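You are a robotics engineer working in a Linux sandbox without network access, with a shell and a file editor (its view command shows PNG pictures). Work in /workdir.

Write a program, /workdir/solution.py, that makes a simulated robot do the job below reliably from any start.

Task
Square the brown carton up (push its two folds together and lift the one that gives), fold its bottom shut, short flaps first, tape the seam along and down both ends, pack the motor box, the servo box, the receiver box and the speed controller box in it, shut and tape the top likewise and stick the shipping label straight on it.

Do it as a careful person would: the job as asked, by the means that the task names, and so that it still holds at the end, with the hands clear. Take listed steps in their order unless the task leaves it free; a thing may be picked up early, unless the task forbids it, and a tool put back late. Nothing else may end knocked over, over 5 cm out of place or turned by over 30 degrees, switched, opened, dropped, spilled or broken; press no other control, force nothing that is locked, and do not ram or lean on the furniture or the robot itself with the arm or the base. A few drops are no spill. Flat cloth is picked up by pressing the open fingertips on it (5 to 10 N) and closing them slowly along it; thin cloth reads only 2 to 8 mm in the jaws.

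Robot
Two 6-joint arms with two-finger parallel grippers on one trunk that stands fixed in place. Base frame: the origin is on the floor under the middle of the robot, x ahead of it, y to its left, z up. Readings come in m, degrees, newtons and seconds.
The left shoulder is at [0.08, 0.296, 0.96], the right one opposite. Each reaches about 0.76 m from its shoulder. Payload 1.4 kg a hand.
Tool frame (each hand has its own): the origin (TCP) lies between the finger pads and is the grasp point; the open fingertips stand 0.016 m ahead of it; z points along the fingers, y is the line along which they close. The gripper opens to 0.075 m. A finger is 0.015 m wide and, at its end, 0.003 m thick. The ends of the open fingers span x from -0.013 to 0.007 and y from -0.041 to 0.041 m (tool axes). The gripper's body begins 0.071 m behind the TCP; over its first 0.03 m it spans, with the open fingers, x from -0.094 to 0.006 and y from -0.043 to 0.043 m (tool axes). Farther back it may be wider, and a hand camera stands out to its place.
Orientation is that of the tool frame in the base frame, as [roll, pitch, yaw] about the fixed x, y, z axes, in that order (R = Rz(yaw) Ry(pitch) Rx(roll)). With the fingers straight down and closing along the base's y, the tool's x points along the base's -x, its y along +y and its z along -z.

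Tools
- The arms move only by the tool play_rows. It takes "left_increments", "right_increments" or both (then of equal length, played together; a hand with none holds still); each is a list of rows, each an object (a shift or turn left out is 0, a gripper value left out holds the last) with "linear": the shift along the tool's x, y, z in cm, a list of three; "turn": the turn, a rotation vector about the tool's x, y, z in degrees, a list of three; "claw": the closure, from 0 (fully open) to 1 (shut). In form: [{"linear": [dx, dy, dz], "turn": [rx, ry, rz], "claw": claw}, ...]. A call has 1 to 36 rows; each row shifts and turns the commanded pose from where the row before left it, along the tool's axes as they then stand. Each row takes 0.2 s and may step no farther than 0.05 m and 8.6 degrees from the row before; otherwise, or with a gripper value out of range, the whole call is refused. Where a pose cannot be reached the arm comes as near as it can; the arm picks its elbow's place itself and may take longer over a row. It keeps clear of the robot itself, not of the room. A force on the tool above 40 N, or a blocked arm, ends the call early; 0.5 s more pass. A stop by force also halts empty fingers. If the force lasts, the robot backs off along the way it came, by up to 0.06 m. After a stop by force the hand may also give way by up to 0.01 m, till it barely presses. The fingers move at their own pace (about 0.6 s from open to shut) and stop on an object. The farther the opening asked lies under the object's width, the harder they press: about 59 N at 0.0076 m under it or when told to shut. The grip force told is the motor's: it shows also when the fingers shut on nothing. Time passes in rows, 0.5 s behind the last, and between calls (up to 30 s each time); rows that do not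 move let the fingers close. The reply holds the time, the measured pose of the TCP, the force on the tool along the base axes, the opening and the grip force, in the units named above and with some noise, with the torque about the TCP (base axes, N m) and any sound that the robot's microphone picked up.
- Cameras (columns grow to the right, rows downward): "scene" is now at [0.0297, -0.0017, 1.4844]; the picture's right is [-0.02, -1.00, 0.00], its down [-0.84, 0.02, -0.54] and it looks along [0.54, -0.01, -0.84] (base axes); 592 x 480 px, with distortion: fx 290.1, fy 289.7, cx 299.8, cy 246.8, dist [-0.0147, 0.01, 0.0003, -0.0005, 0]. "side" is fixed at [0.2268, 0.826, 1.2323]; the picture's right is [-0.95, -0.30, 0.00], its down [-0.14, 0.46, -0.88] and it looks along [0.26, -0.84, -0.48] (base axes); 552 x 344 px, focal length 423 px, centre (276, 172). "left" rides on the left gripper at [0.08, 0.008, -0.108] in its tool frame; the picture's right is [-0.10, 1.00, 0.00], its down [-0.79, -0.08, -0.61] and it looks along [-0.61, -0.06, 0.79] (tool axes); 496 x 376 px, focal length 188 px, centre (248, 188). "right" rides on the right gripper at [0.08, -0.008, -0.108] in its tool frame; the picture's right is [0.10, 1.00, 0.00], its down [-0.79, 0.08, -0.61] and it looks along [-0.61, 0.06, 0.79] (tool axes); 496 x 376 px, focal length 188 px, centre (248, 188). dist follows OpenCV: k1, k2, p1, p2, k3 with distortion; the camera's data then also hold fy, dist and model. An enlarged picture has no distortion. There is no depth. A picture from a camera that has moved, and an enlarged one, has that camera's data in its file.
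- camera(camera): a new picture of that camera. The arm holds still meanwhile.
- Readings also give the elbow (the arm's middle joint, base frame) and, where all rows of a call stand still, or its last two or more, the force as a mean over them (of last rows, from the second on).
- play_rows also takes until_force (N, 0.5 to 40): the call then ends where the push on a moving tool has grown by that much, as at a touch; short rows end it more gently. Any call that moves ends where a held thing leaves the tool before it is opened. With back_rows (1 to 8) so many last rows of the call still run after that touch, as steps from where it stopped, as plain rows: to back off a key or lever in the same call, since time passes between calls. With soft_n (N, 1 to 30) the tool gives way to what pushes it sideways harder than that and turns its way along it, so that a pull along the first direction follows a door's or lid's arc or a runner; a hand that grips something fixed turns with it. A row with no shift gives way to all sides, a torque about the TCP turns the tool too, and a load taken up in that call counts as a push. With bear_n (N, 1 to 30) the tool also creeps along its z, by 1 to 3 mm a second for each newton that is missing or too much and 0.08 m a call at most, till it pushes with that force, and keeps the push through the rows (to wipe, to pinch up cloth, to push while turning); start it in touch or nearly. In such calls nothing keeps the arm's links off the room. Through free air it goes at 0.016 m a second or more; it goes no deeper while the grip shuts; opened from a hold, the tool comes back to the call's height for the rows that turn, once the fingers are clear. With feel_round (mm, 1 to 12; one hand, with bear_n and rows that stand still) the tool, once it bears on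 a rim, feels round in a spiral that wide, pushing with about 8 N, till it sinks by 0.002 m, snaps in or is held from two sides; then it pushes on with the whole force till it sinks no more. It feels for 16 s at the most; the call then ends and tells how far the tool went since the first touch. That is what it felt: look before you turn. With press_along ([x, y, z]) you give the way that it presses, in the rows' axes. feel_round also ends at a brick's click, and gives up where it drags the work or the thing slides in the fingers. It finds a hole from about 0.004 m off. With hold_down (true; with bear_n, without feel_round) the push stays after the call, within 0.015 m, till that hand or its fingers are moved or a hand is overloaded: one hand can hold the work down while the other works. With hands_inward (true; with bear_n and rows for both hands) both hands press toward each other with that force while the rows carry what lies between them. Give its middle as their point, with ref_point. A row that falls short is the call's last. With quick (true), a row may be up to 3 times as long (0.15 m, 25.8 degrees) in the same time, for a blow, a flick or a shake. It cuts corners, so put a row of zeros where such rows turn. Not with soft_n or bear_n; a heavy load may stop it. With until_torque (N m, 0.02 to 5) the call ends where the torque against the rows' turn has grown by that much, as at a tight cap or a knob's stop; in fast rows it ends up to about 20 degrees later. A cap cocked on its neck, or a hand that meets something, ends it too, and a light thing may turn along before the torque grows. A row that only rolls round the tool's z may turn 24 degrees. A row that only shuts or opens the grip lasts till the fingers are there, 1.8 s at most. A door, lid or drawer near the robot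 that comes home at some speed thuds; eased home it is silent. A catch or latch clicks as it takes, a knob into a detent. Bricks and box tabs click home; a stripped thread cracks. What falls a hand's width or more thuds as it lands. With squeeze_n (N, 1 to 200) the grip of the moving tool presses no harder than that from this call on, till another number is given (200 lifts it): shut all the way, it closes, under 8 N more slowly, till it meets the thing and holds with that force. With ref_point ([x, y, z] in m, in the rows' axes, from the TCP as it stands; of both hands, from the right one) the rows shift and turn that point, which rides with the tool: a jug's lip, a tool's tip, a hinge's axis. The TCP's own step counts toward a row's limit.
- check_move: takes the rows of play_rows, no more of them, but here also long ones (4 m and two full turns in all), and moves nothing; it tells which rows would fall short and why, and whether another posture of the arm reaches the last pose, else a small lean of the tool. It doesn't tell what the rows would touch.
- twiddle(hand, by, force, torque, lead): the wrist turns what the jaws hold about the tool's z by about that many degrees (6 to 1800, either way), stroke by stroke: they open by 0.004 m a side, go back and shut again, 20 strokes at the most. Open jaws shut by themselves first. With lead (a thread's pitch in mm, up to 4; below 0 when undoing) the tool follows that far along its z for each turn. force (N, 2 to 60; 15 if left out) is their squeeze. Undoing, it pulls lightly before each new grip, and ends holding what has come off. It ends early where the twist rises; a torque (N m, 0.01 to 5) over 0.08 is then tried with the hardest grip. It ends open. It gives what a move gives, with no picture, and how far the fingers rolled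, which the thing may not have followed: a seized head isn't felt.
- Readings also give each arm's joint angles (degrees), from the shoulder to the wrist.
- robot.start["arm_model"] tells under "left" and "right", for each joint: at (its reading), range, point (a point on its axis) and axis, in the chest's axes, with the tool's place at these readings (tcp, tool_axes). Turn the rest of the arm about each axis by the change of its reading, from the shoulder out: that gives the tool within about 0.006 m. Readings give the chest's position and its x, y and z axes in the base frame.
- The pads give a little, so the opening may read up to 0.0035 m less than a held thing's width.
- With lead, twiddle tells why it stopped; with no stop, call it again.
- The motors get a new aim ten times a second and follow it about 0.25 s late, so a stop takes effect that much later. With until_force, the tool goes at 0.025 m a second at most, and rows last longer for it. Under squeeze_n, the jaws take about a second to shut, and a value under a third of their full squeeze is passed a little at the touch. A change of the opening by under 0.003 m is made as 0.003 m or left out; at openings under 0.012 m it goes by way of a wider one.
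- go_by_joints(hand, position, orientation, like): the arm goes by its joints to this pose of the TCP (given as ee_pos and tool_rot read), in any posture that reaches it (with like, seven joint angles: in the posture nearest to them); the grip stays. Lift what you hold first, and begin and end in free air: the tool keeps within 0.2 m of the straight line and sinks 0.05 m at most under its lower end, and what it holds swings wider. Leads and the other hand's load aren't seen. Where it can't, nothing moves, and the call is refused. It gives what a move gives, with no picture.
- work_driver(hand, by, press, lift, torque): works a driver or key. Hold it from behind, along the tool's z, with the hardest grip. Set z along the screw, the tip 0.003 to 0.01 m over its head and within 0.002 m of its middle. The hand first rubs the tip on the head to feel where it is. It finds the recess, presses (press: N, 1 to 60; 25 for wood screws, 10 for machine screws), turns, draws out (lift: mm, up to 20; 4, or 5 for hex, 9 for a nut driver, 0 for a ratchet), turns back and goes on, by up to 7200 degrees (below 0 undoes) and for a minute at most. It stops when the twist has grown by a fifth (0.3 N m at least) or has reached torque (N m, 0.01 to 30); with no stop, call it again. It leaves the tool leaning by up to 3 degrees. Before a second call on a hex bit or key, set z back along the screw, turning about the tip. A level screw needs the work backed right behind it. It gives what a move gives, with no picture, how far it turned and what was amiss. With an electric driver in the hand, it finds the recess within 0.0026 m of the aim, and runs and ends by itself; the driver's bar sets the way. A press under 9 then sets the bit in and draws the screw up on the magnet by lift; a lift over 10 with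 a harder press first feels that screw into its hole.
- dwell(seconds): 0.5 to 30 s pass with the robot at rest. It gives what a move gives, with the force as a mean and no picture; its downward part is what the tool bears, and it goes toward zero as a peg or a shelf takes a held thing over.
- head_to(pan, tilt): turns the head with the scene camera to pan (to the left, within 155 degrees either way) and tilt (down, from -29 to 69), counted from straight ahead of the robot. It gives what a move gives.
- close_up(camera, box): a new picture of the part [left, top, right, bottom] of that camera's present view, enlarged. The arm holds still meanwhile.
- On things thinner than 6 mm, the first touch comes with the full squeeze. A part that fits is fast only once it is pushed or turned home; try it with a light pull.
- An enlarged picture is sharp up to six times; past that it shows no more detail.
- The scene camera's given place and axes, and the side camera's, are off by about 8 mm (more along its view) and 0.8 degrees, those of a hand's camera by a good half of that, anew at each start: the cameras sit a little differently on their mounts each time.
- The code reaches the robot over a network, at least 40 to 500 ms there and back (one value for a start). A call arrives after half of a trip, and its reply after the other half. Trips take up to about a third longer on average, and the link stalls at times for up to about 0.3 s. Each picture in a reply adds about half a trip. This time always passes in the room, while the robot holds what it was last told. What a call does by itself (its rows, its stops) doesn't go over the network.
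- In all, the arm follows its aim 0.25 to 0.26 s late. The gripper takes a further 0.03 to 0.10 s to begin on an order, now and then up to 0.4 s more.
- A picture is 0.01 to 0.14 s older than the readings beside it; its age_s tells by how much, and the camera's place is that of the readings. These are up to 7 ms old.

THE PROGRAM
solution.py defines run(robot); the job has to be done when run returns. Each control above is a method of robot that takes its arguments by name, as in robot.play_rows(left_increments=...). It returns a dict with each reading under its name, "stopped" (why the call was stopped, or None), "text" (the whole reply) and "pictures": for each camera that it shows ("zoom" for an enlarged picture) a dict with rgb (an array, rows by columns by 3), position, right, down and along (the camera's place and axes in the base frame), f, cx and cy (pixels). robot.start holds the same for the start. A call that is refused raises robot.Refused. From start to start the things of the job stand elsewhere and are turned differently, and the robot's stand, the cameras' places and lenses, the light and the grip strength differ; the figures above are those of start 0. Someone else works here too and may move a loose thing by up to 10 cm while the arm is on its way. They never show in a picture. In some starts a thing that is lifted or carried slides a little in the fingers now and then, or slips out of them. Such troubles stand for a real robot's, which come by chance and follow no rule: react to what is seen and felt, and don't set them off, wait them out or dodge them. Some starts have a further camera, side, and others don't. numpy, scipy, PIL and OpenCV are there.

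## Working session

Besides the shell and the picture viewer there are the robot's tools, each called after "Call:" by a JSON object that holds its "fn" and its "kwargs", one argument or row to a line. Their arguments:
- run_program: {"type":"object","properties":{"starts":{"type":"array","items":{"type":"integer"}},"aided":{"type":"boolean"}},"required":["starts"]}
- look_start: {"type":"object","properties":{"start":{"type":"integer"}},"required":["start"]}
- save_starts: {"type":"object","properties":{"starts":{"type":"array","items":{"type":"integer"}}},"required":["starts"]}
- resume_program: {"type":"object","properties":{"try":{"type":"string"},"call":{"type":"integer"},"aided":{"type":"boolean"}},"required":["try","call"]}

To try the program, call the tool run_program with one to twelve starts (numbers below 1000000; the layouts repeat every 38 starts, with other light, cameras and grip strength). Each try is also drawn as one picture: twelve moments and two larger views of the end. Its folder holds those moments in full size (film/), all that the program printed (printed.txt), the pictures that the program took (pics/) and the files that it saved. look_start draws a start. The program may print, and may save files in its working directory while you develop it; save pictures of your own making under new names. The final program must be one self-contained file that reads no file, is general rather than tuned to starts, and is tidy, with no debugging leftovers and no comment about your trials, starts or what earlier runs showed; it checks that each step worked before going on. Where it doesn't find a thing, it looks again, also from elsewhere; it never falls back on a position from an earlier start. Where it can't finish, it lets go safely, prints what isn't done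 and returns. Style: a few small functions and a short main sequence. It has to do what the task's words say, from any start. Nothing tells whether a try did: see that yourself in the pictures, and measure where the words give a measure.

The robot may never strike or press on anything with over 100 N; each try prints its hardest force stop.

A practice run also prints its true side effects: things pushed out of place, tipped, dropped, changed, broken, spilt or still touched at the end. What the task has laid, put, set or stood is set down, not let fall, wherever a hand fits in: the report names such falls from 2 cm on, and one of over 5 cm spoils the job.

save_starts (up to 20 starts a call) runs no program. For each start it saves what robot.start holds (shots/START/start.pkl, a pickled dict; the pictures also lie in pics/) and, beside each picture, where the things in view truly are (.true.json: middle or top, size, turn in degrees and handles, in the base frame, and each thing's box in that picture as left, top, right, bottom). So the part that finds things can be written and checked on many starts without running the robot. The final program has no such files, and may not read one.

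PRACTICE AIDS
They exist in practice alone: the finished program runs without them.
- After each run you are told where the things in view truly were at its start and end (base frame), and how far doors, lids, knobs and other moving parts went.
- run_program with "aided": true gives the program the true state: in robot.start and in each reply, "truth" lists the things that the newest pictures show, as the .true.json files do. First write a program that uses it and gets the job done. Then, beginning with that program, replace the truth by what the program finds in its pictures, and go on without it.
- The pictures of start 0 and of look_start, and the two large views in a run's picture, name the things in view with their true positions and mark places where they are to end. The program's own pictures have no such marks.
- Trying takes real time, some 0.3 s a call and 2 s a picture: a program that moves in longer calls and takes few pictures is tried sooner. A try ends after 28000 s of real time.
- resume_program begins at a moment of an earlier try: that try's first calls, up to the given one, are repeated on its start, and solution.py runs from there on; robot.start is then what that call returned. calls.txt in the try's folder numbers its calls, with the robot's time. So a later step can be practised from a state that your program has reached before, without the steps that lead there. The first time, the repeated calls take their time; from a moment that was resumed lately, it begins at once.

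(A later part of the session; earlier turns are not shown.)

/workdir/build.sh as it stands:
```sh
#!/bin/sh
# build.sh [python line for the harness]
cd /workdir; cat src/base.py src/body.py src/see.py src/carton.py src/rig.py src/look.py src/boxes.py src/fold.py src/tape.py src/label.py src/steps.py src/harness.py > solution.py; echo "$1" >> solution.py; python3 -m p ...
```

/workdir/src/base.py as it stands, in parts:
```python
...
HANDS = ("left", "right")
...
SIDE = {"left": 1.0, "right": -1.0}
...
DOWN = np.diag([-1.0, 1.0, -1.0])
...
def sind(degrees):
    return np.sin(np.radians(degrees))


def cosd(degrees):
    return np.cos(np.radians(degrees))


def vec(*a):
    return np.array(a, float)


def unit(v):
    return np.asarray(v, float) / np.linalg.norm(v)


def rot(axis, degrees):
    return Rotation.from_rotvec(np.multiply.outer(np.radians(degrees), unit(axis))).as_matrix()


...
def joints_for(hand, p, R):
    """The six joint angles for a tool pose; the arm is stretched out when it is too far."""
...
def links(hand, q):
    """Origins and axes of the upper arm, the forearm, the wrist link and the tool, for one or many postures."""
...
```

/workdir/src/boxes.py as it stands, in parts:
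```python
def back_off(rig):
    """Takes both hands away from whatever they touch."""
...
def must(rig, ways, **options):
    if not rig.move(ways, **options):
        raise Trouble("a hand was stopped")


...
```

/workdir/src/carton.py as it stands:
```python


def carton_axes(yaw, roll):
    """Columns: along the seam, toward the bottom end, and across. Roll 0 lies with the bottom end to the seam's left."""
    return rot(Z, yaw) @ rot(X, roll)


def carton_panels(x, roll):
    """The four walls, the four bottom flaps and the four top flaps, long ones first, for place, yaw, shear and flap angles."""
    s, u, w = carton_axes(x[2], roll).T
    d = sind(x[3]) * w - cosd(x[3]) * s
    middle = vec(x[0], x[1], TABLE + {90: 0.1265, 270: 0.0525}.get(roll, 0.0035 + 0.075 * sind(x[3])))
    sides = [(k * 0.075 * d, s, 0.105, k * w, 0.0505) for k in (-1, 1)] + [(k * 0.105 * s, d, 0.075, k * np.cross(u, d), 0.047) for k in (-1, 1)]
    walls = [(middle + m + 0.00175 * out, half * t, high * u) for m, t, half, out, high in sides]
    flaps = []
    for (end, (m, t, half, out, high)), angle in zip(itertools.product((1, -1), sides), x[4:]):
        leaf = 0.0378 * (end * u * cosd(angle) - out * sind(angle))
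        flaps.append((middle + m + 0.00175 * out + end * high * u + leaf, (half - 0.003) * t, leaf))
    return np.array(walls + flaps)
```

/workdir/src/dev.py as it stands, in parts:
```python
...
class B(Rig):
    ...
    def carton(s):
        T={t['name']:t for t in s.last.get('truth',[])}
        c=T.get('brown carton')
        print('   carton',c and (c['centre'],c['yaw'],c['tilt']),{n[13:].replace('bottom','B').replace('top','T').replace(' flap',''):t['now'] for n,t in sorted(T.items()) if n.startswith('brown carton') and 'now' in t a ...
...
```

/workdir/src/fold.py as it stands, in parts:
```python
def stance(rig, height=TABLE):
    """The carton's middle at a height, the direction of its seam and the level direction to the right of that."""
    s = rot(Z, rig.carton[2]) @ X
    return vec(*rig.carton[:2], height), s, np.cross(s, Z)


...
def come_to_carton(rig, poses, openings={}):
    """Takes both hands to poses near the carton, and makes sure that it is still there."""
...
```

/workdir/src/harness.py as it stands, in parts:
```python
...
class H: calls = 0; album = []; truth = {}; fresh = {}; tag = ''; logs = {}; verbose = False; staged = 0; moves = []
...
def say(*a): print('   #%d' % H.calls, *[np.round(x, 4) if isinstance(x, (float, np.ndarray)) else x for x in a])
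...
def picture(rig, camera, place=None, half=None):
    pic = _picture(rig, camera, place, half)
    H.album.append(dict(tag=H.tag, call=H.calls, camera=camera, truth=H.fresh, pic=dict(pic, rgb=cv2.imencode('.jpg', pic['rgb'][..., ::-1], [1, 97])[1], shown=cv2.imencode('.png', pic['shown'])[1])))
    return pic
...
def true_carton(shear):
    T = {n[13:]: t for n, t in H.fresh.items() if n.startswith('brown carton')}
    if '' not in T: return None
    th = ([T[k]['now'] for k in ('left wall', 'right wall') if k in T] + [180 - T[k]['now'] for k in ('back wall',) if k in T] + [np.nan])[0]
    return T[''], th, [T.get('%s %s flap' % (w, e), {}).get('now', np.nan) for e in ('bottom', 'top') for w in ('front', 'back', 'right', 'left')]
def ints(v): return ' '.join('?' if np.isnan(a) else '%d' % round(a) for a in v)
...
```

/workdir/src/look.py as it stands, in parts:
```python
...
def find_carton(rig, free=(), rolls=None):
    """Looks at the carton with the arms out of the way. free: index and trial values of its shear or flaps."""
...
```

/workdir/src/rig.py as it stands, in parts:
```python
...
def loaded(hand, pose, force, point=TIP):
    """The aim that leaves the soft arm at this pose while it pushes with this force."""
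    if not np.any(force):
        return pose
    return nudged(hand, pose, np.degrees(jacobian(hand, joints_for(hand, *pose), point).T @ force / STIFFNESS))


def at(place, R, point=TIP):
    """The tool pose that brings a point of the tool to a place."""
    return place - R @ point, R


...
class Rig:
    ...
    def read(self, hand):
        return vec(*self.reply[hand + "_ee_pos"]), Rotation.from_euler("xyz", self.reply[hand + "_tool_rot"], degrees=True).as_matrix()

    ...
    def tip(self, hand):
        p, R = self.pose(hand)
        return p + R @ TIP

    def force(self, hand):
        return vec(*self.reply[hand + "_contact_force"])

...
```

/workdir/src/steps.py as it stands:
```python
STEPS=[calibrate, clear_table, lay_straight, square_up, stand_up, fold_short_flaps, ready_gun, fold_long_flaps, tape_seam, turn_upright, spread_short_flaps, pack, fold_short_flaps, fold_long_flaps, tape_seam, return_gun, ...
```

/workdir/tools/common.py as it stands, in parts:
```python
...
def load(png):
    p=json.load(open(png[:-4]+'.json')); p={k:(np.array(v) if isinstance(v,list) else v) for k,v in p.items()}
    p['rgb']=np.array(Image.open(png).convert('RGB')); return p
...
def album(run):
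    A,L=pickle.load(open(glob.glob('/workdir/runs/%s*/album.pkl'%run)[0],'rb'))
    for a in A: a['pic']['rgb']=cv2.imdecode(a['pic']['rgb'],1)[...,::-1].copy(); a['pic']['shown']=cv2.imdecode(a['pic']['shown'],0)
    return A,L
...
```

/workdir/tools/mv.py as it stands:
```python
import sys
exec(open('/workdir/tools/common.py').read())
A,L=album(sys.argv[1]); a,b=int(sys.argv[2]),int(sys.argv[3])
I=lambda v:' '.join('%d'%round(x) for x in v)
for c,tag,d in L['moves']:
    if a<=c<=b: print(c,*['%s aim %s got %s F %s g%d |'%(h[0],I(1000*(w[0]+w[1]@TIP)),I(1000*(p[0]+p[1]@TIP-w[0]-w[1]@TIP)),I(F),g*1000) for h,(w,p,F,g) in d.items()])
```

View /workdir/runs/090_start9/film.png

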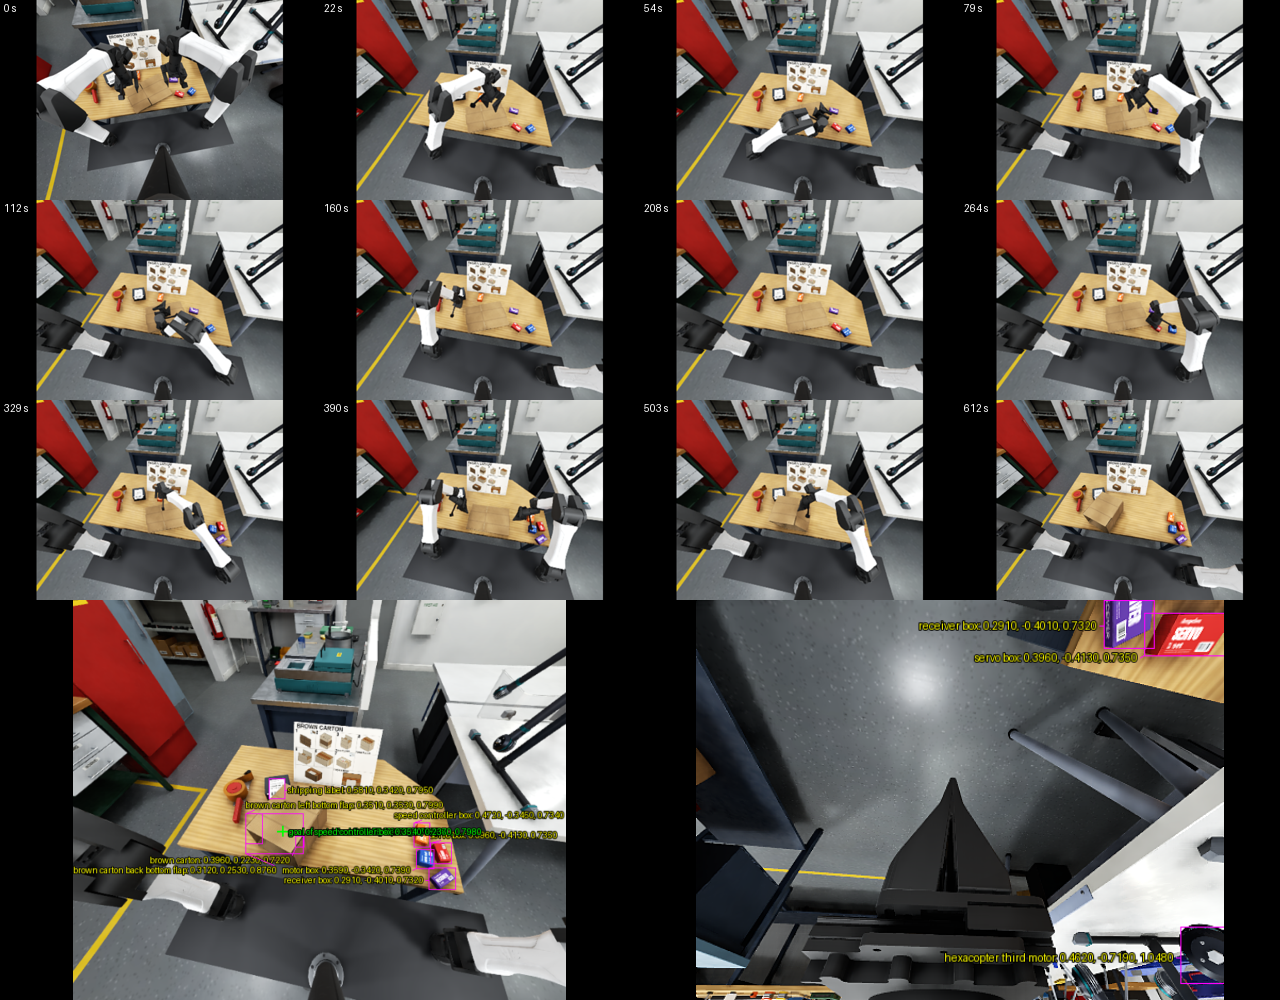

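```bash
cd /workdir && python3 - <<'E'
import json,glob
for i in range(38):
    out={}
    for f in glob.glob(f'shots/{i}/pics/*.true.json'):
        d=json.load(open(f)); d=d if isinstance(d,list) else d.get('things',d)
        for t in d:
            if t['name'].startswith('brown carton') and 'flap' not in t['name']: out[t['name'][13:]]=(t.get('now'),t.get('centre')[2] if t.get('centre') else None,t.get('size'))
    print(i,out)
    if i==0: print([t for t in d if t['name'].startswith('brown carton')][:3])
E
grep -l "square_up done" runs/*/printed.txt | wc -l; for f in $(grep -l "square_up done\|FAILED in square_up" runs/*/printed.txt); do echo $f $(awk '/lay_straight done/{p=1;next} /square_up done|FAILED/{if(p)exit} p' $f | grep -o "r0 [0-9]* [0-9-]* [0-9]* [0-9]* \|stopped" | tr '\n' '|'); done | cut -c1-200
```

```text
0 {'': (None, 0.722, [0.21, 0.101, 0.004]), 'inside': (None, None, [0.198, 0.138]), 'left wall': (2.0, 0.728, None), 'back wall': (178.0, 0.731, None)}
[{'name': 'brown carton', 'centre': [0.41, 0.22, 0.722], 'size': [0.21, 0.101, 0.004], 'yaw': -4.0, 'tilt': 0, 'foot_top_z': [0.72, 0.723]}, {'name': 'brown carton inside', 'top': [0.407, 0.175, 0.798], 'size': [0.198, 0.138], 'yaw': -4.0}, {'name': 'brown carton left wall', 'centre': [0.38, 0.222, 0.728], 'moves': 'turns', 'axis': [-0.08, -1.0, 0.0], 'pivot': [0.455, 0.216, 0.729], 'now': 2.0, 'shut_open': [90.0, 0.0], 'box': [218, 89, 270, 163]}]
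1 {'': (None, 0.722, [0.21, 0.101, 0.004]), 'inside': (None, None, [0.198, 0.138])}
2 {'inside': (None, None, [0.198, 0.138]), 'left wall': (2.0, 0.728, None), 'back wall': (178.0, 0.731, None), 'right wall': (2.0, 0.724, None)}
3 {'': (None, 0.722, [0.21, 0.101, 0.004]), 'inside': (None, None, [0.198, 0.138]), 'left wall': (2.0, 0.728, None), 'back wall': (178.0, 0.731, None)}
4 {'': (None, 0.722, [0.21, 0.101, 0.004]), 'inside': (None, None, [0.198, 0.138]), 'left wall': (2.0, 0.728, None), 'right wall': (2.0, 0.724, None), 'back wall': (178.0, 0.731, None)}
5 {'': (None, 0.722, [0.21, 0.101, 0.004]), 'inside': (None, None, [0.198, 0.138]), 'back wall': (178.0, 0.731, None), 'left wall': (2.0, 0.728, None)}
6 {'inside': (None, None, [0.198, 0.138]), 'right wall': (2.0, 0.724, None), 'back wall': (178.0, 0.731, None), 'left wall': (2.0, 0.728, None)}
7 {'': (None, 0.722, [0.21, 0.101, 0.004]), 'inside': (None, None, [0.198, 0.138]), 'right wall': (2.0, 0.724, None), 'back wall': (178.0, 0.731, None)}
8 {'': (None, 0.722, [0.21, 0.101, 0.004]), 'inside': (None, None, [0.198, 0.138]), 'left wall': (2.0, 0.728, None), 'back wall': (178.0, 0.731, None)}
9 {'inside': (None, None, [0.198, 0.138]), 'left wall': (2.0, 0.728, None), 'back wall': (178.0, 0.731, None), 'right wall': (2.0, 0.724, None)}
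10 {'inside': (None, None, [0.198, 0.138]), 'right wall': (2.0, 0.724, None), 'back wall': (178.0, 0.731, None), 'left wall': (2.0, 0.728, None)}
11 {'': (None, 0.722, [0.21, 0.101, 0.004]), 'inside': (None, None, [0.198, 0.138]), 'left wall': (2.0, 0.728, None), 'back wall': (178.0, 0.731, None), 'right wall': (2.0, 0.724, None)}
12 {'': (None, 0.722, [0.21, 0.101, 0.004]), 'inside': (None, None, [0.198, 0.138]), 'left wall': (2.0, 0.728, None), 'back wall': (178.0, 0.731, None), 'right wall': (2.0, 0.724, None)}
13 {'': (None, 0.722, [0.21, 0.101, 0.004]), 'inside': (None, None, [0.198, 0.138]), 'right wall': (2.0, 0.724, None), 'back wall': (178.0, 0.731, None)}
14 {'': (None, 0.722, [0.21, 0.101, 0.004]), 'inside': (None, None, [0.198, 0.138]), 'left wall': (2.0, 0.728, None)}
15 {'': (None, 0.722, [0.21, 0.101, 0.004]), 'inside': (None, None, [0.198, 0.138]), 'left wall': (2.0, 0.728, None), 'back wall': (178.0, 0.731, None), 'right wall': (2.0, 0.724, None)}
16 {'': (None, 0.722, [0.21, 0.101, 0.004]), 'inside': (None, None, [0.198, 0.138]), 'left wall': (2.0, 0.728, None), 'back wall': (178.0, 0.731, None), 'right wall': (2.0, 0.724, None)}
17 {'': (None, 0.722, [0.21, 0.101, 0.004]), 'inside': (None, None, [0.198, 0.138])}
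18 {'inside': (None, None, [0.198, 0.138]), 'back wall': (178.0, 0.731, None), 'left wall': (2.0, 0.728, None)}
19 {'': (None, 0.722, [0.21, 0.101, 0.004]), 'inside': (None, None, [0.198, 0.138]), 'left wall': (2.0, 0.728, None), 'back wall': (178.0, 0.731, None), 'right wall': (2.0, 0.724, None)}
20 {'': (None, 0.722, [0.21, 0.101, 0.004]), 'inside': (None, None, [0.198, 0.138]), 'left wall': (2.0, 0.728, None), 'back wall': (178.0, 0.731, None), 'right wall': (2.0, 0.724, None)}
21 {'': (None, 0.722, [0.21, 0.101, 0.004]), 'inside': (None, None, [0.198, 0.138]), 'left wall': (2.0, 0.728, None), 'back wall': (178.0, 0.731, None)}
22 {'inside': (None, None, [0.198, 0.138]), 'right wall': (2.0, 0.724, None), 'back wall': (178.0, 0.731, None), 'left wall': (2.0, 0.728, None)}
23 {'': (None, 0.722, [0.21, 0.101, 0.004]), 'inside': (None, None, [0.198, 0.138]), 'left wall': (2.0, 0.728, None), 'back wall': (178.0, 0.731, None), 'right wall': (2.0, 0.724, None)}
24 {'inside': (None, None, [0.198, 0.138]), 'left wall': (2.0, 0.728, None), 'back wall': (178.0, 0.731, None), 'right wall': (2.0, 0.724, None)}
25 {'': (None, 0.722, [0.21, 0.101, 0.004]), 'inside': (None, None, [0.198, 0.138]), 'left wall': (2.0, 0.728, None), 'back wall': (178.0, 0.731, None), 'right wall': (2.0, 0.724, None)}
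26 {'inside': (None, None, [0.198, 0.138]), 'left wall': (2.0, 0.728, None)}
27 {'': (None, 0.722, [0.21, 0.101, 0.004]), 'inside': (None, None, [0.198, 0.138]), 'left wall': (2.0, 0.728, None), 'back wall': (178.0, 0.731, None), 'right wall': (2.0, 0.724, None)}
28 {'inside': (None, None, [0.198, 0.138]), 'right wall': (2.0, 0.724, None), 'back wall': (178.0, 0.731, None), 'left wall': (2.0, 0.728, None)}
29 {'': (None, 0.722, [0.21, 0.101, 0.004]), 'inside': (None, None, [0.198, 0.138]), 'left wall': (2.0, 0.728, None), 'back wall': (178.0, 0.731, None), 'right wall': (2.0, 0.724, None)}
30 {'': (None, 0.722, [0.21, 0.101, 0.004]), 'inside': (None, None, [0.198, 0.138]), 'left wall': (2.0, 0.728, None), 'back wall': (178.0, 0.731, None), 'right wall': (2.0, 0.724, None)}
31 {'': (None, 0.722, [0.21, 0.101, 0.004]), 'inside': (None, None, [0.198, 0.138]), 'left wall': (2.0, 0.728, None), 'back wall': (178.0, 0.731, None)}
32 {'inside': (None, None, [0.198, 0.138])}
33 {'': (None, 0.722, [0.21, 0.101, 0.004]), 'inside': (None, None, [0.198, 0.138]), 'left wall': (2.0, 0.728, None), 'back wall': (178.0, 0.731, None), 'right wall': (2.0, 0.724, None)}
34 {'': (None, 0.722, [0.21, 0.101, 0.004]), 'inside': (None, None, [0.198, 0.138]), 'left wall': (2.0, 0.728, None), 'back wall': (178.0, 0.731, None)}
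35 {'': (None, 0.722, [0.21, 0.101, 0.004]), 'inside': (None, None, [0.198, 0.138]), 'left wall': (2.0, 0.728, None), 'back wall': (178.0, 0.731, None), 'right wall': (2.0, 0.724, None)}
36 {'': (None, 0.722, [0.21, 0.101, 0.004]), 'inside': (None, None, [0.198, 0.138]), 'left wall': (2.0, 0.728, None), 'back wall': (178.0, 0.731, None)}
37 {'inside': (None, None, [0.198, 0.138]), 'left wall': (2.0, 0.728, None), 'back wall': (178.0, 0.731, None), 'right wall': (2.0, 0.724, None)}
7
runs/078_start0/printed.txt r0 405 17 92 2 |r0 401 72 91 84 |
runs/078_start22/printed.txt r0 412 82 88 4 |r0 431 131 90 82 |r0 332 48 89 84 |
runs/079_start22/printed.txt
runs/080_start22/printed.txt
runs/090_start0/printed.txt r0 365 76 94 2 |stopped|stopped|r0 378 134 100 2 |stopped|stopped|r0 379 215 103 4 |r0 371 247 104 2 |r0 379 215 104 2 |r0 372 244 104 2 |r0 379 215 104 2 |r0 372 245 104 2
runs/090_start15/printed.txt r0 368 51 86 2 |r0 366 101 87 88 |
runs/090_start22/printed.txt r0 423 83 90 2 |r0 419 135 90 86 |
runs/090_start32/printed.txt r0 434 62 91 4 |r0 434 117 91 86 |
runs/090_start9/printed.txt r0 405 18 89 2 |r0 406 65 89 2 |r0 404 24 90 2 |r0 402 92 91 92 |
```

```bash
cd /workdir && cat > /tmp/t1.py <<'E'
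def look(rig, what):
    rig.picture("scene", vec(*rig.carton[:2], 0.75), 0.3); t = true_carton(0); T = {n[13:]: t for n, t in H.fresh.items() if n.startswith('brown carton')}
    th = [T[k]['now'] for k in ('left wall', 'right wall') if k in T] + [180 - T[k]['now'] for k in ('back wall',) if k in T]
    say(what, 'theta', th[:1], 'base z', '' in T and (T['']['centre'][2], T[''].get('tilt')), *[x for h in HANDS for x in (h[0], (1000 * rig.tip(h) - (0, 0, 720)).round(1), 'F', ints(rig.force(h)))])
def trial(rig):
    middle, s, n = stance(rig)
    level = rot(Z, rig.carton[2] - 90) @ DOWN
    def tips(off, height):
        return {hand: at(middle + (0.002 + height) * Z + SIDE[hand] * (0.18 + off[hand]) * s, rot(n, tilt) @ level) for hand, tilt in (("left", -40), ("right", TILT))}
    off = {"left": 0.007, "right": 0.02}
    come_to_carton(rig, tips(off, 0.035))
    must(rig, {hand: [tips(off, height)[hand] for height in (0.008, -0.004)] for hand in HANDS}, step=0.005)
    look(rig, 'floor')
    floor = {hand: rig.tip(hand)[2] + 0.00013 * rig.force(hand)[2] for hand in HANDS}
    anchor = vec(*rig.tip("left")[:2], floor["left"])
    def left(force):
        return loaded("left", at(anchor, rot(n, -40) @ level), -force * unit(0.6 * s + Z))
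    def right(angle, tilt, lift, force, beyond=0.0):
        place = anchor - (0.21 + 0.15 * cosd(angle) + beyond) * s + (0.15 * sind(angle) + floor["right"] - floor["left"] + lift) * Z
        return loaded("right", at(place, rot(n, tilt) @ level), force)
    trim = 0.0
    for beyond in (0.027, 0.022, 0.017, 0.012, 0.008, 0.004, 0, -0.004):
        must(rig, {"left": [left(8)], "right": [right(0, TILT, HIGH + trim, 0 * Z, beyond)]})
        err = floor["right"] + HIGH - rig.tip("right")[2]; trim += 0.8 * err
        say('beyond', beyond, 'err', round(1000 * err, 1), 'apart', round(1000 * (rig.tip("left") - rig.tip("right")) @ s, 1), 'F', ints(rig.force("right")))
    look(rig, 'touch')
    for angle, push, tilt, lift in ((2, 8, TILT, 0), (2, 16, TILT, 0.015), (5, 20, 55, 0.025), (15, 17, 55, 0.02), (30, 11, 55, 0.015), (45, 7, 55, 0.015),
                                    (60, 5, 55, 0.01), (75, 4, 50, 0.005), (90, 4, 45, 0), (100, 4, 40, -0.003)):
        must(rig, {"left": [left(6 + 0.5 * push)], "right": [right(angle, tilt, lift + HIGH - 0.0052, push * unit((0.21 + 0.15 * cosd(angle)) * s - (0.15 * sind(angle) + lift) * Z))]}, step=0.008)
        look(rig, 'a%d p%d' % (angle, push))
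        if angle >= UPTO: break
STEPS[3] = trial; LAST = 4; UPTO = 100
E
./build.sh "$(cat /tmp/t1.py)
RESUME=(90,0,3); TILT=53; HIGH=0.0064"
```

```text
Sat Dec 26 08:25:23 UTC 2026
```

Call:
{"fn": "resume_program", "kwargs": {
  "try": "runs/090_start0",
  "call": 185,
  "aided": true
}}

```text
start 0: the program ran to its end; ended at 384 s after 34 calls; force stops 0; side effects: spares carton right is still touched; spares carton back is still touched; spares carton left is still touched; picture: runs/091_start0/film.png
truly, at the start (base frame, m): brown carton middle [0.41, 0.22, 0.722], turned -4.0 degrees; motor box middle [0.406, 0.032, 0.739], turned -177.0 degrees; brown carton inside top [0.407, 0.175, 0.798], turned -4.0 degrees; servo box middle [0.434, -0.137, 0.735], turned -73.0 degrees; receiver box middle [0.612, -0.155, 0.732], turned -17.0 degrees; speed controller box middle [0.387, -0.302, 0.734], turned 140.0 degrees; shipping label middle [0.557, 0.403, 0.795], turned -95.0 degrees; brown carton left wall middle [0.38, 0.222, 0.728], turned to 2.0 degrees (shut 90.0, open 0.0); brown carton left top flap middle [0.387, 0.307, 0.728], turned to 0.0 degrees (shut 90.0, open 0.0); brown carton left bottom flap middle [0.374, 0.137, 0.728], turned to 0.0 degrees (shut 90.0, open 0.0); hexacopter third motor middle [0.462, -0.669, 1.048], turned to -0.0 degrees (shut 0.0, open 360.0); brown carton front top flap middle [0.417, 0.308, 0.722], turned to 0.0 degrees (shut 90.0, open 0.0); brown carton front bottom flap middle [0.404, 0.131, 0.722], turned to 0.0 degrees (shut 90.0, open 0.0); brown carton back wall middle [0.56, 0.208, 0.731], turned to 178.0 degrees (shut 90.0, open 0.0); brown carton back top flap middle [0.567,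 0.297, 0.731], turned to 0.0 degrees (shut 90.0, open 0.0); brown carton back bottom flap middle [0.553, 0.12, 0.731], turned to 0.0 degrees (shut 90.0, open 0.0)
truly, at the end (base frame, m): brown carton middle [0.362, 0.158, 0.723], turned -86.0 degrees; motor box middle [0.337, -0.364, 0.739], turned 166.0 degrees; brown carton inside top [0.317, 0.154, 0.8], turned -86.0 degrees; servo box middle [0.425, -0.392, 0.735], turned 16.0 degrees; receiver box middle [0.612, -0.155, 0.732], turned -17.0 degrees; speed controller box middle [0.387, -0.302, 0.734], turned 140.0 degrees; shipping label middle [0.557, 0.403, 0.795], turned -95.0 degrees; brown carton left wall middle [0.353, 0.281, 0.8], turned to 103.1 degrees (shut 90.0, open 0.0); brown carton right wall middle [0.368, 0.068, 0.797], turned to 103.1 degrees (shut 90.0, open 0.0); brown carton left bottom flap middle [0.269, 0.275, 0.8], turned to 0.0 degrees (shut 90.0, open 0.0); brown carton left top flap middle [0.438, 0.286, 0.8], turned to 0.3 degrees (shut 90.0, open 0.0); brown carton back wall middle [0.36, 0.19, 0.873], turned to 76.9 degrees (shut 90.0, open 0.0); brown carton right bottom flap middle [0.283, 0.062, 0.797], turned to -0.0 degrees (shut 90.0, open 0.0); brown carton right top flap middle [0.453, 0.073, 0.797], turned to -0.0 degrees (shut 90.0, open 0.0); brown carton back bottom flap middle [0.271, 0.184, 0.873], turned to 0.4 degrees (shut 90.0, open 0.0); brown carton front bottom flap middle [0.273, 0.152, 0.723], turned to 0.1 degrees (shut 90.0, open 0.0)
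truly, parts that move: brown carton left wall turns from 90 (shut) to 0 (open) degrees: 2 at the start, 2 to 103.1 on the way, 103.1 at the end; brown carton left top flap turns from 90 (shut) to 0 (open) degrees: 0 at the start, 0 to 0.4 on the way, 0.3 at the end; brown carton left bottom flap turns from 90 (shut) to 0 (open) degrees: 0 at the start, 0 to 0 on the way, 0 at the end; hexacopter third motor turns from 0 (shut) to 360 (open) degrees: -0 at the start, -0 to -0 on the way, -0 at the end; brown carton front top flap turns from 90 (shut) to 0 (open) degrees: 0 at the start, 0 to 0.1 on the way, 0.1 at the end; brown carton front bottom flap turns from 90 (shut) to 0 (open) degrees: 0 at the start, 0 to 0.1 on the way, 0.1 at the end; brown carton back wall turns from 90 (shut) to 0 (open) degrees: 178 at the start, 76.9 to 178 on the way, 76.9 at the end; brown carton back top flap turns from 90 (shut) to 0 (open) degrees: 0 at the start, 0 to 0 on the way, 0 at the end
   #190 floor theta [2.0] base z (0.722, 0) l [351.4 262.1  -0.2] F -1 0 4 r [ 376.5 -122.4    0.6] F -3 -2 6
   #191 beyond 0.027 err 0.4 apart 385.0 F 2 0 -4
   #192 beyond 0.022 err 0.4 apart 380.7 F 2 -1 -2
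   #193 beyond 0.017 err 0.1 apart 375.9 F 2 -1 -2
   #194 beyond 0.012 err 0.3 apart 370.7 F 2 0 -2
   #195 beyond 0.008 err -0.2 apart 367.1 F 3 0 -2
   #196 beyond 0.004 err 0.4 apart 363.9 F 1 -1 -2
   #197 beyond 0 err 1.5 apart 362.6 F -3 -5 4
   #198 beyond -0.004 err 1.8 apart 361.3 F 5 -11 0
   #199 touch theta [2.0] base z (0.722, 0) l [351.7 261.7  -0.5] F 0 3 5 r [374.4 -98.9   6.1] F 5 -11 0
   #201 a2 p8 theta [2.0] base z (0.722, 0) l [351.7 262.3  -0.7] F -2 3 7 r [374.1 -98.2   6.9] F 3 -10 0
   #203 a2 p16 theta [2.8] base z (0.726, 2) l [351.7 263.5  -0.8] F 3 7 9 r [373.6 -95.2  23. ] F 3 -10 -2
   #205 a5 p20 theta [16.2] base z (0.722, 0) l [351.4 264.6  -0.8] F 2 8 10 r [373.6 -89.4  44.3] F 3 -10 -1
   #207 a15 p17 theta [19.5] base z (0.726, 2) l [351.3 264.5  -0.9] F -3 8 11 r [373.2 -85.5  65.2] F 6 -10 -3
   #209 a30 p11 theta [29.0] base z (0.728, 3) l [351.3 264.4  -0.8] F 1 8 9 r [372.1 -73.5  93. ] F 0 -6 1
   #211 a45 p7 theta [42.6] base z (0.728, 3) l [351.4 264.6  -0.6] F 2 7 6 r [371.1 -51.6 121.7] F 4 -3 -1
   #213 a60 p5 theta [59.0] base z (0.725, 1) l [351.3 264.5  -0.4] F 1 6 6 r [369.  -21.7 139.7] F -3 -3 1
   #215 a75 p4 theta [75.6] base z (0.723, 0) l [351.3 264.5  -0.5] F 1 6 6 r [366.4  14.4 150.1] F 1 -3 0
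   #217 a90 p4 theta [91.8] base z (0.723, 1) l [351.3 264.5  -0.5] F 0 6 6 r [363.5  55.2 154.1] F -3 -3 2
   #219 a100 p4 theta [103.1] base z (0.723, 1) l [351.3 264.5  -0.5] F 2 6 7 r [363.1  83.7 151.1] F 2 1 2
== 4 trial done: call 219, clock 384, cpu 1
```

```bash
cd /workdir && cat > /tmp/t1.py <<'E'
def look(rig, what):
    rig.picture("scene", vec(*rig.carton[:2], 0.75), 0.3); T = {n[13:]: t for n, t in H.fresh.items() if n.startswith('brown carton')}
    th = [T[k]['now'] for k in ('left wall', 'right wall') if k in T] + [180 - T[k]['now'] for k in ('back wall',) if k in T]
    say(what, 'theta', th[:1], 'tilt', '' in T and T[''].get('tilt'), *[x for h in HANDS for x in (h[0], (1000 * rig.tip(h) - (0, 0, 720)).round(1), 'F', ints(rig.force(h)))])
    return th[0]
def trial(rig):
  for HIGH in HIGHS:
    find_carton(rig)
    middle, s, n = stance(rig)
    level = rot(Z, rig.carton[2] - 90) @ DOWN
    def tips(off, height):
        return {hand: at(middle + (0.002 + height) * Z + SIDE[hand] * (0.18 + off[hand]) * s, rot(n, tilt) @ level) for hand, tilt in (("left", -40), ("right", TILT))}
    off = {"left": 0.007, "right": 0.02}
    come_to_carton(rig, tips(off, 0.035))
    must(rig, {hand: [tips(off, height)[hand] for height in (0.008, -0.004)] for hand in HANDS}, step=0.005)
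    floor = {hand: rig.tip(hand)[2] + 0.00013 * rig.force(hand)[2] for hand in HANDS}
    anchor = vec(*rig.tip("left")[:2], floor["left"])
    def left(force):
        return loaded("left", at(anchor, rot(n, -40) @ level), -force * unit(0.6 * s + Z))
    def right(angle, tilt, lift, force, beyond=0.0):
        place = anchor - (0.21 + 0.15 * cosd(angle) + beyond) * s + (0.15 * sind(angle) + floor["right"] - floor["left"] + lift) * Z
        return loaded("right", at(place, rot(n, tilt) @ level), force)
    trim = 0.0
    for beyond in (0.027, 0.018, 0.01, 0.004, 0, -0.003):
        must(rig, {"left": [left(8)], "right": [right(0, TILT, HIGH + trim, 0 * Z, beyond)]})
        err = floor["right"] + HIGH - rig.tip("right")[2]; trim += 0.8 * err * (beyond > 0.002)
    look(rig, 'HIGH %.4f touch' % HIGH)
    way = []
    for angle, push, tilt, lift in ((2, 8, TILT, 0), (2, 16, TILT, 0.015), (5, 20, 55, 0.025), (15, 17, 55, 0.02), (30, 11, 55, 0.015)):
        way.append({"left": [left(6 + 0.5 * push)], "right": [right(angle, tilt, lift + HIGH - 0.0052, push * unit((0.21 + 0.15 * cosd(angle)) * s - (0.15 * sind(angle) + lift) * Z))]})
    must(rig, {h: [w[h][0] for w in way] for h in HANDS}, step=0.008)
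    if look(rig, 'end') > 5: return
    must(rig, {"left": [left(8)] * 3, "right": [right(15, 55, 0.03, 0 * Z, 0.0), right(0, 55, 0.02, 0 * Z, 0.03), right(0, 55, 0.05, 0 * Z, 0.03)]}, step=0.008)
    back_off(rig)
STEPS[3] = trial; LAST = 4
E
./build.sh "$(cat /tmp/t1.py)
RESUME=(90,0,3); TILT=53; HIGHS=(0.014,0.0125,0.011,0.0095,0.008)"
```

```text
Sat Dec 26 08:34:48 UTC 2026
```

Call:
{"fn": "resume_program", "kwargs": {
  "try": "runs/090_start0",
  "call": 185,
  "aided": true
}}

```text
start 0: the program ran to its end; ended at 515 s after 86 calls; force stops 0; side effects: spares carton is still touched; spares carton right is still touched; spares carton back is still touched; picture: runs/092_start0/film.png
truly, at the start (base frame, m): brown carton middle [0.41, 0.22, 0.722], turned -4.0 degrees; motor box middle [0.406, 0.032, 0.739], turned -177.0 degrees; brown carton inside top [0.407, 0.175, 0.798], turned -4.0 degrees; servo box middle [0.434, -0.137, 0.735], turned -73.0 degrees; receiver box middle [0.612, -0.155, 0.732], turned -17.0 degrees; speed controller box middle [0.387, -0.302, 0.734], turned 140.0 degrees; shipping label middle [0.557, 0.403, 0.795], turned -95.0 degrees; brown carton left wall middle [0.38, 0.222, 0.728], turned to 2.0 degrees (shut 90.0, open 0.0); brown carton left top flap middle [0.387, 0.307, 0.728], turned to 0.0 degrees (shut 90.0, open 0.0); brown carton left bottom flap middle [0.374, 0.137, 0.728], turned to 0.0 degrees (shut 90.0, open 0.0); hexacopter third motor middle [0.462, -0.669, 1.048], turned to -0.0 degrees (shut 0.0, open 360.0); brown carton front top flap middle [0.417, 0.308, 0.722], turned to 0.0 degrees (shut 90.0, open 0.0); brown carton front bottom flap middle [0.404, 0.131,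 0.722], turned to 0.0 degrees (shut 90.0, open 0.0); brown carton back wall middle [0.56, 0.208, 0.731], turned to 178.0 degrees (shut 90.0, open 0.0); brown carton back top flap middle [0.567, 0.297, 0.731], turned to 0.0 degrees (shut 90.0, open 0.0); brown carton back bottom flap middle [0.553, 0.12, 0.731], turned to 0.0 degrees (shut 90.0, open 0.0)
truly, at the end (base frame, m): brown carton middle [0.36, 0.18, 0.733], turned -86.0 degrees; motor box middle [0.337, -0.364, 0.739], turned 166.0 degrees; brown carton inside top [0.315, 0.185, 0.809], turned -86.0 degrees; servo box middle [0.425, -0.392, 0.735], turned 16.0 degrees; receiver box middle [0.612, -0.155, 0.732], turned -17.0 degrees; speed controller box middle [0.387, -0.302, 0.734], turned 140.0 degrees; shipping label middle [0.557, 0.403, 0.795], turned -95.0 degrees; brown carton left wall middle [0.358, 0.219, 0.76], turned to 21.3 degrees (shut 90.0, open 0.0); brown carton right wall middle [0.371, 0.009, 0.778], turned to 21.3 degrees (shut 90.0, open 0.0); brown carton left bottom flap middle [0.273, 0.214, 0.76], turned to 0.0 degrees (shut 90.0, open 0.0); brown carton left top flap middle [0.442, 0.224, 0.76], turned to 0.3 degrees (shut 90.0, open 0.0); brown carton back wall middle [0.369, 0.047, 0.805], turned to 158.7 degrees (shut 90.0, open 0.0); brown carton right bottom flap middle [0.286, 0.003, 0.777], turned to -0.0 degrees (shut 90.0, open 0.0); brown carton right top flap middle [0.456, 0.014, 0.778], turned to -0.0 degrees (shut 90.0, open 0.0); brown carton front bottom flap middle [0.272, 0.175, 0.733], turned to 0.1 degrees (shut 90.0, open 0.0); brown carton front top flap middle [0.449, 0.186, 0.733], turned to 0.1 degrees (shut 90.0, open 0.0)
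truly, parts that move: brown carton left wall turns from 90 (shut) to 0 (open) degrees: 2 at the start, 2 to 21.3 on the way, 21.3 at the end; brown carton left top flap turns from 90 (shut) to 0 (open) degrees: 0 at the start, 0 to 0.3 on the way, 0.3 at the end; brown carton left bottom flap turns from 90 (shut) to 0 (open) degrees: 0 at the start, 0 to 0 on the way, 0 at the end; hexacopter third motor turns from 0 (shut) to 360 (open) degrees: -0 at the start, -0 to -0 on the way, -0 at the end; brown carton front top flap turns from 90 (shut) to 0 (open) degrees: 0 at the start, 0 to 0.1 on the way, 0.1 at the end; brown carton front bottom flap turns from 90 (shut) to 0 (open) degrees: 0 at the start, 0 to 0.1 on the way, 0.1 at the end; brown carton back wall turns from 90 (shut) to 0 (open) degrees: 178 at the start, 158.7 to 178 on the way, 158.7 at the end; brown carton back top flap turns from 90 (shut) to 0 (open) degrees: 0 at the start, 0 to 0 on the way, 0 at the end
   #186 carton r0 364 76 94 2 |  s0.18 err -2 -3 0 0 ?
   #197 HIGH 0.0140 touch theta [2.0] tilt 0 l [351.6 262.4  -0.2] F 0 1 4 r [373.8 -93.7  16. ] F -5 0 3
   #199 end theta [2.0] tilt 0 l [351.9 262.2  -0.6] F 0 3 6 r [372.1 -67.7 105.5] F 5 -1 -4
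   #203 trial the right forearm leant on something, up to 5 N
   #204 carton r0 364 76 94 2 |  s0.18 err -2 -3 0 0 ?
   #215 HIGH 0.0125 touch theta [2.0] tilt 1 l [350.6 263.8  -0. ] F 2 1 3 r [374.3 -94.3  12.9] F -4 0 4
   #217 end theta [2.0] tilt 1 l [351.4 263.2  -0.5] F -2 1 6 r [371.8 -67.9 104.1] F 2 -1 -2
   #222 carton r0 364 80 93 2 |  s0.18 err -1 -2 0 -1 ?
   #233 HIGH 0.0110 touch theta [2.0] tilt 1 l [351.7 268.6  -0.3] F 2 2 3 r [372.3 -91.4  11. ] F 3 -5 0
   #235 end theta [2.0] tilt 1 l [351.9 268.4  -0.4] F 1 3 4 r [370.4 -63.9 103. ] F 1 0 -1
   #240 carton r0 364 86 93 2 |  s0.18 err -1 -2 0 -1 ?
   #251 HIGH 0.0095 touch theta [2.0] tilt 1 l [351.7 274.3  -0.5] F -1 1 4 r [372.4 -86.1   8.6] F 2 -5 0
   #253 end theta [2.0] tilt 1 l [351.8 274.2  -0.9] F -1 1 6 r [370.6 -58.7 102.7] F 1 0 -4
   #258 carton r0 364 93 94 2 |  s0.18 err -1 -2 0 0 ?
   #269 HIGH 0.0080 touch theta [2.0] tilt 0 l [352.  282.6  -0.3] F 2 2 4 r [374.  -79.4   6.6] F -5 -5 3
   #271 end theta [21.3] tilt 6 l [352.2 285.2  -0.6] F 2 8 7 r [372.3 -57.7  92.9] F 0 -8 -1
== 4 trial done: call 271, clock 514, cpu 7
```

```bash
cd /workdir && python3 tools/mv.py 092_start0 199 204; grep -h "leant\|lean" runs/*/printed.txt | cut -c1-150 | sort | uniq -c | sort -rn | head -20; sed -n 199,204p runs/092_start0/calls.txt | cut -c1-200
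./build.sh "$(cat /tmp/t1.py)
RESUME=(90,0,3); TILT=53; HIGHS=(0.0,0.0015,0.003,0.0045)"
```

```text
200 l aim 354 264 716 got -2 -2 4 F 2 4 2 g0 | r aim 376 -127 771 got 0 -1 -2 F 2 0 -2 g0 |
201 l aim 350 279 767 got -1 1 0 F 3 1 -2 g0 |
202 l aim 82 546 1004 got 0 1 -1 F -1 0 -2 g0 |
203 r aim 82 -546 1004 got 2 -1 1 F 0 0 -2 g0 |
      3     ['the left forearm leant on something, up to 4 N']
      3     ['the left forearm leant on something, up to 27 N', 'hardest press of base, trunk or arm so far: 34 N']
      2     ['the right forearm leant on something, up to 10 N']
      1    #287 tape_seam the right forearm leant on something, up to 13 N
      1    #286 tape_seam the right forearm leant on something, up to 13 N
      1    #239 tape_seam the right forearm leant on something, up to 8 N
      1    #203 trial the right forearm leant on something, up to 5 N
      1     half=vec(*BOXES[name][0]); _,h,k,lean,tilt=best_grip(b,name,range(0,61,10),(0,-10,10,-20,20,-30,30)); take(b,name,h,k,lean,tilt)
      1     ['the right forearm leant on something, up to 8 N']
      1     ['the right forearm leant on something, up to 39 N', 'stopped in row 3 (right hand): the arm was blocked (forearm on something outside); the comma
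      1     ['the right forearm leant on something, up to 33 N', 'stopped in row 2 (right hand): the arm was blocked (forearm on something outside); the comma
      1     ['the right forearm leant on something, up to 18 N']
      1     ['the right forearm leant on something, up to 17 N', 'stopped in row 2 (right hand): the arm was blocked (forearm on something outside); the comma
      1     ['the right forearm leant on something, up to 13 N', 'stopped in row 3 (right hand): the arm was blocked; the commanded pose is now the measured o
      1     ['the left forearm leant on something, up to 8 N', "stopped in row 1 (left hand): the force on the tool changed by as much as was asked; the comma
      1     ['the left forearm leant on something, up to 6 N']
      1     ['the left forearm leant on something, up to 5 N']
      1     ['the left forearm leant on something, up to 34 N']
      1     ['the left forearm leant on something, up to 34 N', 'hardest press of base, trunk or arm so far: 34 N']
      1     ['the left forearm leant on something, up to 33 N']
199 370.1 s close_up
200 374.5 s play_rows
201 375.9 s play_rows
202 379.6 s play_rows
203 385.2 s play_rows
204 385.3 s close_up
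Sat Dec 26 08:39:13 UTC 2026
```

Call:
{"fn": "resume_program", "kwargs": {
  "try": "runs/090_start0",
  "call": 185,
  "aided": true
}}

```text
start 0: the program ran to its end; ended at 381 s after 18 calls; force stops 1, the hardest at 40 N; side effects: none; picture: runs/093_start0/film.png
truly, at the start (base frame, m): brown carton middle [0.41, 0.22, 0.722], turned -4.0 degrees; motor box middle [0.406, 0.032, 0.739], turned -177.0 degrees; brown carton inside top [0.407, 0.175, 0.798], turned -4.0 degrees; servo box middle [0.434, -0.137, 0.735], turned -73.0 degrees; receiver box middle [0.612, -0.155, 0.732], turned -17.0 degrees; speed controller box middle [0.387, -0.302, 0.734], turned 140.0 degrees; shipping label middle [0.557, 0.403, 0.795], turned -95.0 degrees; brown carton left wall middle [0.38, 0.222, 0.728], turned to 2.0 degrees (shut 90.0, open 0.0); brown carton left top flap middle [0.387, 0.307, 0.728], turned to 0.0 degrees (shut 90.0, open 0.0); brown carton left bottom flap middle [0.374, 0.137, 0.728], turned to 0.0 degrees (shut 90.0, open 0.0); hexacopter third motor middle [0.462, -0.669, 1.048], turned to -0.0 degrees (shut 0.0, open 360.0); brown carton front top flap middle [0.417, 0.308, 0.722], turned to 0.0 degrees (shut 90.0, open 0.0); brown carton front bottom flap middle [0.404, 0.131, 0.722], turned to 0.0 degrees (shut 90.0, open 0.0); brown carton back wall middle [0.56, 0.208, 0.731], turned to 178.0 degrees (shut 90.0, open 0.0); brown carton back top flap middle [0.567, 0.297, 0.731], turned to 0.0 degrees (shut 90.0, open 0.0); brown carton back bottom flap middle [0.553, 0.12, 0.731], turned to 0.0 degrees (shut 90.0, open 0.0)
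truly, at the end (base frame, m): brown carton middle [0.362, 0.16, 0.722], turned -86.0 degrees; motor box middle [0.337, -0.364, 0.739], turned 166.0 degrees; brown carton inside top [0.317, 0.157, 0.798], turned -86.0 degrees; servo box middle [0.425, -0.392, 0.735], turned 16.0 degrees; receiver box middle [0.612, -0.155, 0.732], turned -17.0 degrees; speed controller box middle [0.387, -0.302, 0.734], turned 140.0 degrees; shipping label middle [0.557, 0.403, 0.795], turned -95.0 degrees; brown carton right wall middle [0.373, -0.02, 0.724], turned to 2.0 degrees (shut 90.0, open 0.0); brown carton right bottom flap middle [0.289, -0.025, 0.724], turned to -0.0 degrees (shut 90.0, open 0.0); brown carton right top flap middle [0.458, -0.014, 0.724], turned to -0.0 degrees (shut 90.0, open 0.0); brown carton back wall middle [0.371, 0.01, 0.731], turned to 178.0 degrees (shut 90.0, open 0.0); brown carton back bottom flap middle [0.283, 0.005, 0.731], turned to 0.5 degrees (shut 90.0, open 0.0); brown carton back top flap middle [0.46, 0.016, 0.731], turned to 0.2 degrees (shut 90.0, open 0.0)
truly, parts that move: brown carton left wall turns from 90 (shut) to 0 (open) degrees: 2 at the start, 2 to 2 on the way, 2 at the end; brown carton left top flap turns from 90 (shut) to 0 (open) degrees: 0 at the start, 0 to 0.3 on the way, 0.3 at the end; brown carton left bottom flap turns from 90 (shut) to 0 (open) degrees: 0 at the start, 0 to 0.1 on the way, 0.1 at the end; hexacopter third motor turns from 0 (shut) to 360 (open) degrees: -0 at the start, -0 to -0 on the way, -0 at the end; brown carton front top flap turns from 90 (shut) to 0 (open) degrees: 0 at the start, 0 to 0 on the way, 0 at the end; brown carton front bottom flap turns from 90 (shut) to 0 (open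) degrees: 0 at the start, 0 to 0.1 on the way, 0.1 at the end; brown carton back wall turns from 90 (shut) to 0 (open) degrees: 178 at the start, 178 to 178 on the way, 178 at the end; brown carton back top flap turns from 90 (shut) to 0 (open) degrees: 0 at the start, 0 to 0.2 on the way, 0.2 at the end
   #186 carton r0 364 76 94 2 |  s0.18 err -2 -3 0 0 ?
   #197 HIGH 0.0000 touch theta [2.0] tilt 0 l [351.2 262.   -0.3] F 2 2 2 r [373.2 -98.1   1. ] F -1 -12 8
   #199 end theta [2.0] tilt 16 l [351.5 265.6  -0.8] F 2 8 10 r [371.2 -69.7  89.1] F 0 -3 -3
   #203 trial the right forearm leant on something, up to 10 N stopped in row 6 (right hand): the force on the tool passed its limit at 40 N (the readings are from after the stop); the commande
FAILED in trial call 203 File "solution.py", line 766, in find_carton | File "solution.py", line 717, in park | File "solution.py", line 677, in travel | raise Trouble("the %s arm was stopped on its way" % hand) | <run_path>.Trouble: the right arm was stopped on its way
```

```bash
cd /workdir && python3 tools/mv.py 093_start0 199 204; python3 - <<'E'
exec(open('/workdir/tools/common.py').read())
A,L=album('093_start0')
for c,tag,d in L['moves'][-4:]:
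    for h,(w,p,F,g) in d.items(): print(c,h,p[0],joints_for(h,*p).round(),[x[0].round(3) for x in links(h,joints_for(h,*p))])
E
ls runs/093_start0/film
```

```text
200 l aim 354 264 716 got -2 2 3 F 1 6 8 g0 | r aim 376 -127 771 got 0 0 -2 F 2 0 -2 g0 |
201 l aim 350 282 766 got -1 1 0 F 1 0 -4 g0 |
202 l aim 82 546 1004 got 0 1 0 F 0 3 2 g0 |
203 r aim 82 -546 1004 got 285 266 -191 F 0 0 -3 g0 |
200 left [0.3512 0.2753 0.7314] [-14.  46. 114.  28.  51. -14.] [array([0.263, 0.352, 1.144]), array([0.398, 0.386, 0.933]), array([0.387, 0.384, 0.86 ]), array([0.351, 0.275, 0.731])]
200 right [ 0.3771 -0.1397  0.7788] [  4.  46. 108.  25.  36.   1.] [array([ 0.269, -0.284,  1.144]), array([ 0.43 , -0.272,  0.949]), array([ 0.43 , -0.272,  0.875]), array([ 0.377, -0.14 ,  0.779])]
201 left [0.3489 0.2927 0.7783] [-17.  39. 113.  40.  51. -18.] [array([0.237, 0.355, 1.165]), array([0.399, 0.406, 0.979]), array([0.386, 0.402, 0.906]), array([0.349, 0.293, 0.778])]
202 left [0.0813 0.5467 1.0188] [-85.  -0.  95.  80.  90.  -0.] [array([0.062, 0.32 , 1.224]), array([0.083, 0.568, 1.262]), array([0.084, 0.575, 1.188]), array([0.081, 0.547, 1.019])]
203 right [ 0.3651 -0.2904  0.8246] [-18.  32. 111.  43.  49.  -8.] [array([ 0.213, -0.35 ,  1.183]), array([ 0.397, -0.411,  1.021]), array([ 0.388, -0.408,  0.948]), array([ 0.365, -0.29 ,  0.825])]
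00_349s.png
01_349s.png
02_349s.png
03_370s.png
04_370s.png
05_370s.png
06_370s.png
07_370s.png
08_370s.png
09_381s.png
10_381s.png
11_381s.png
```

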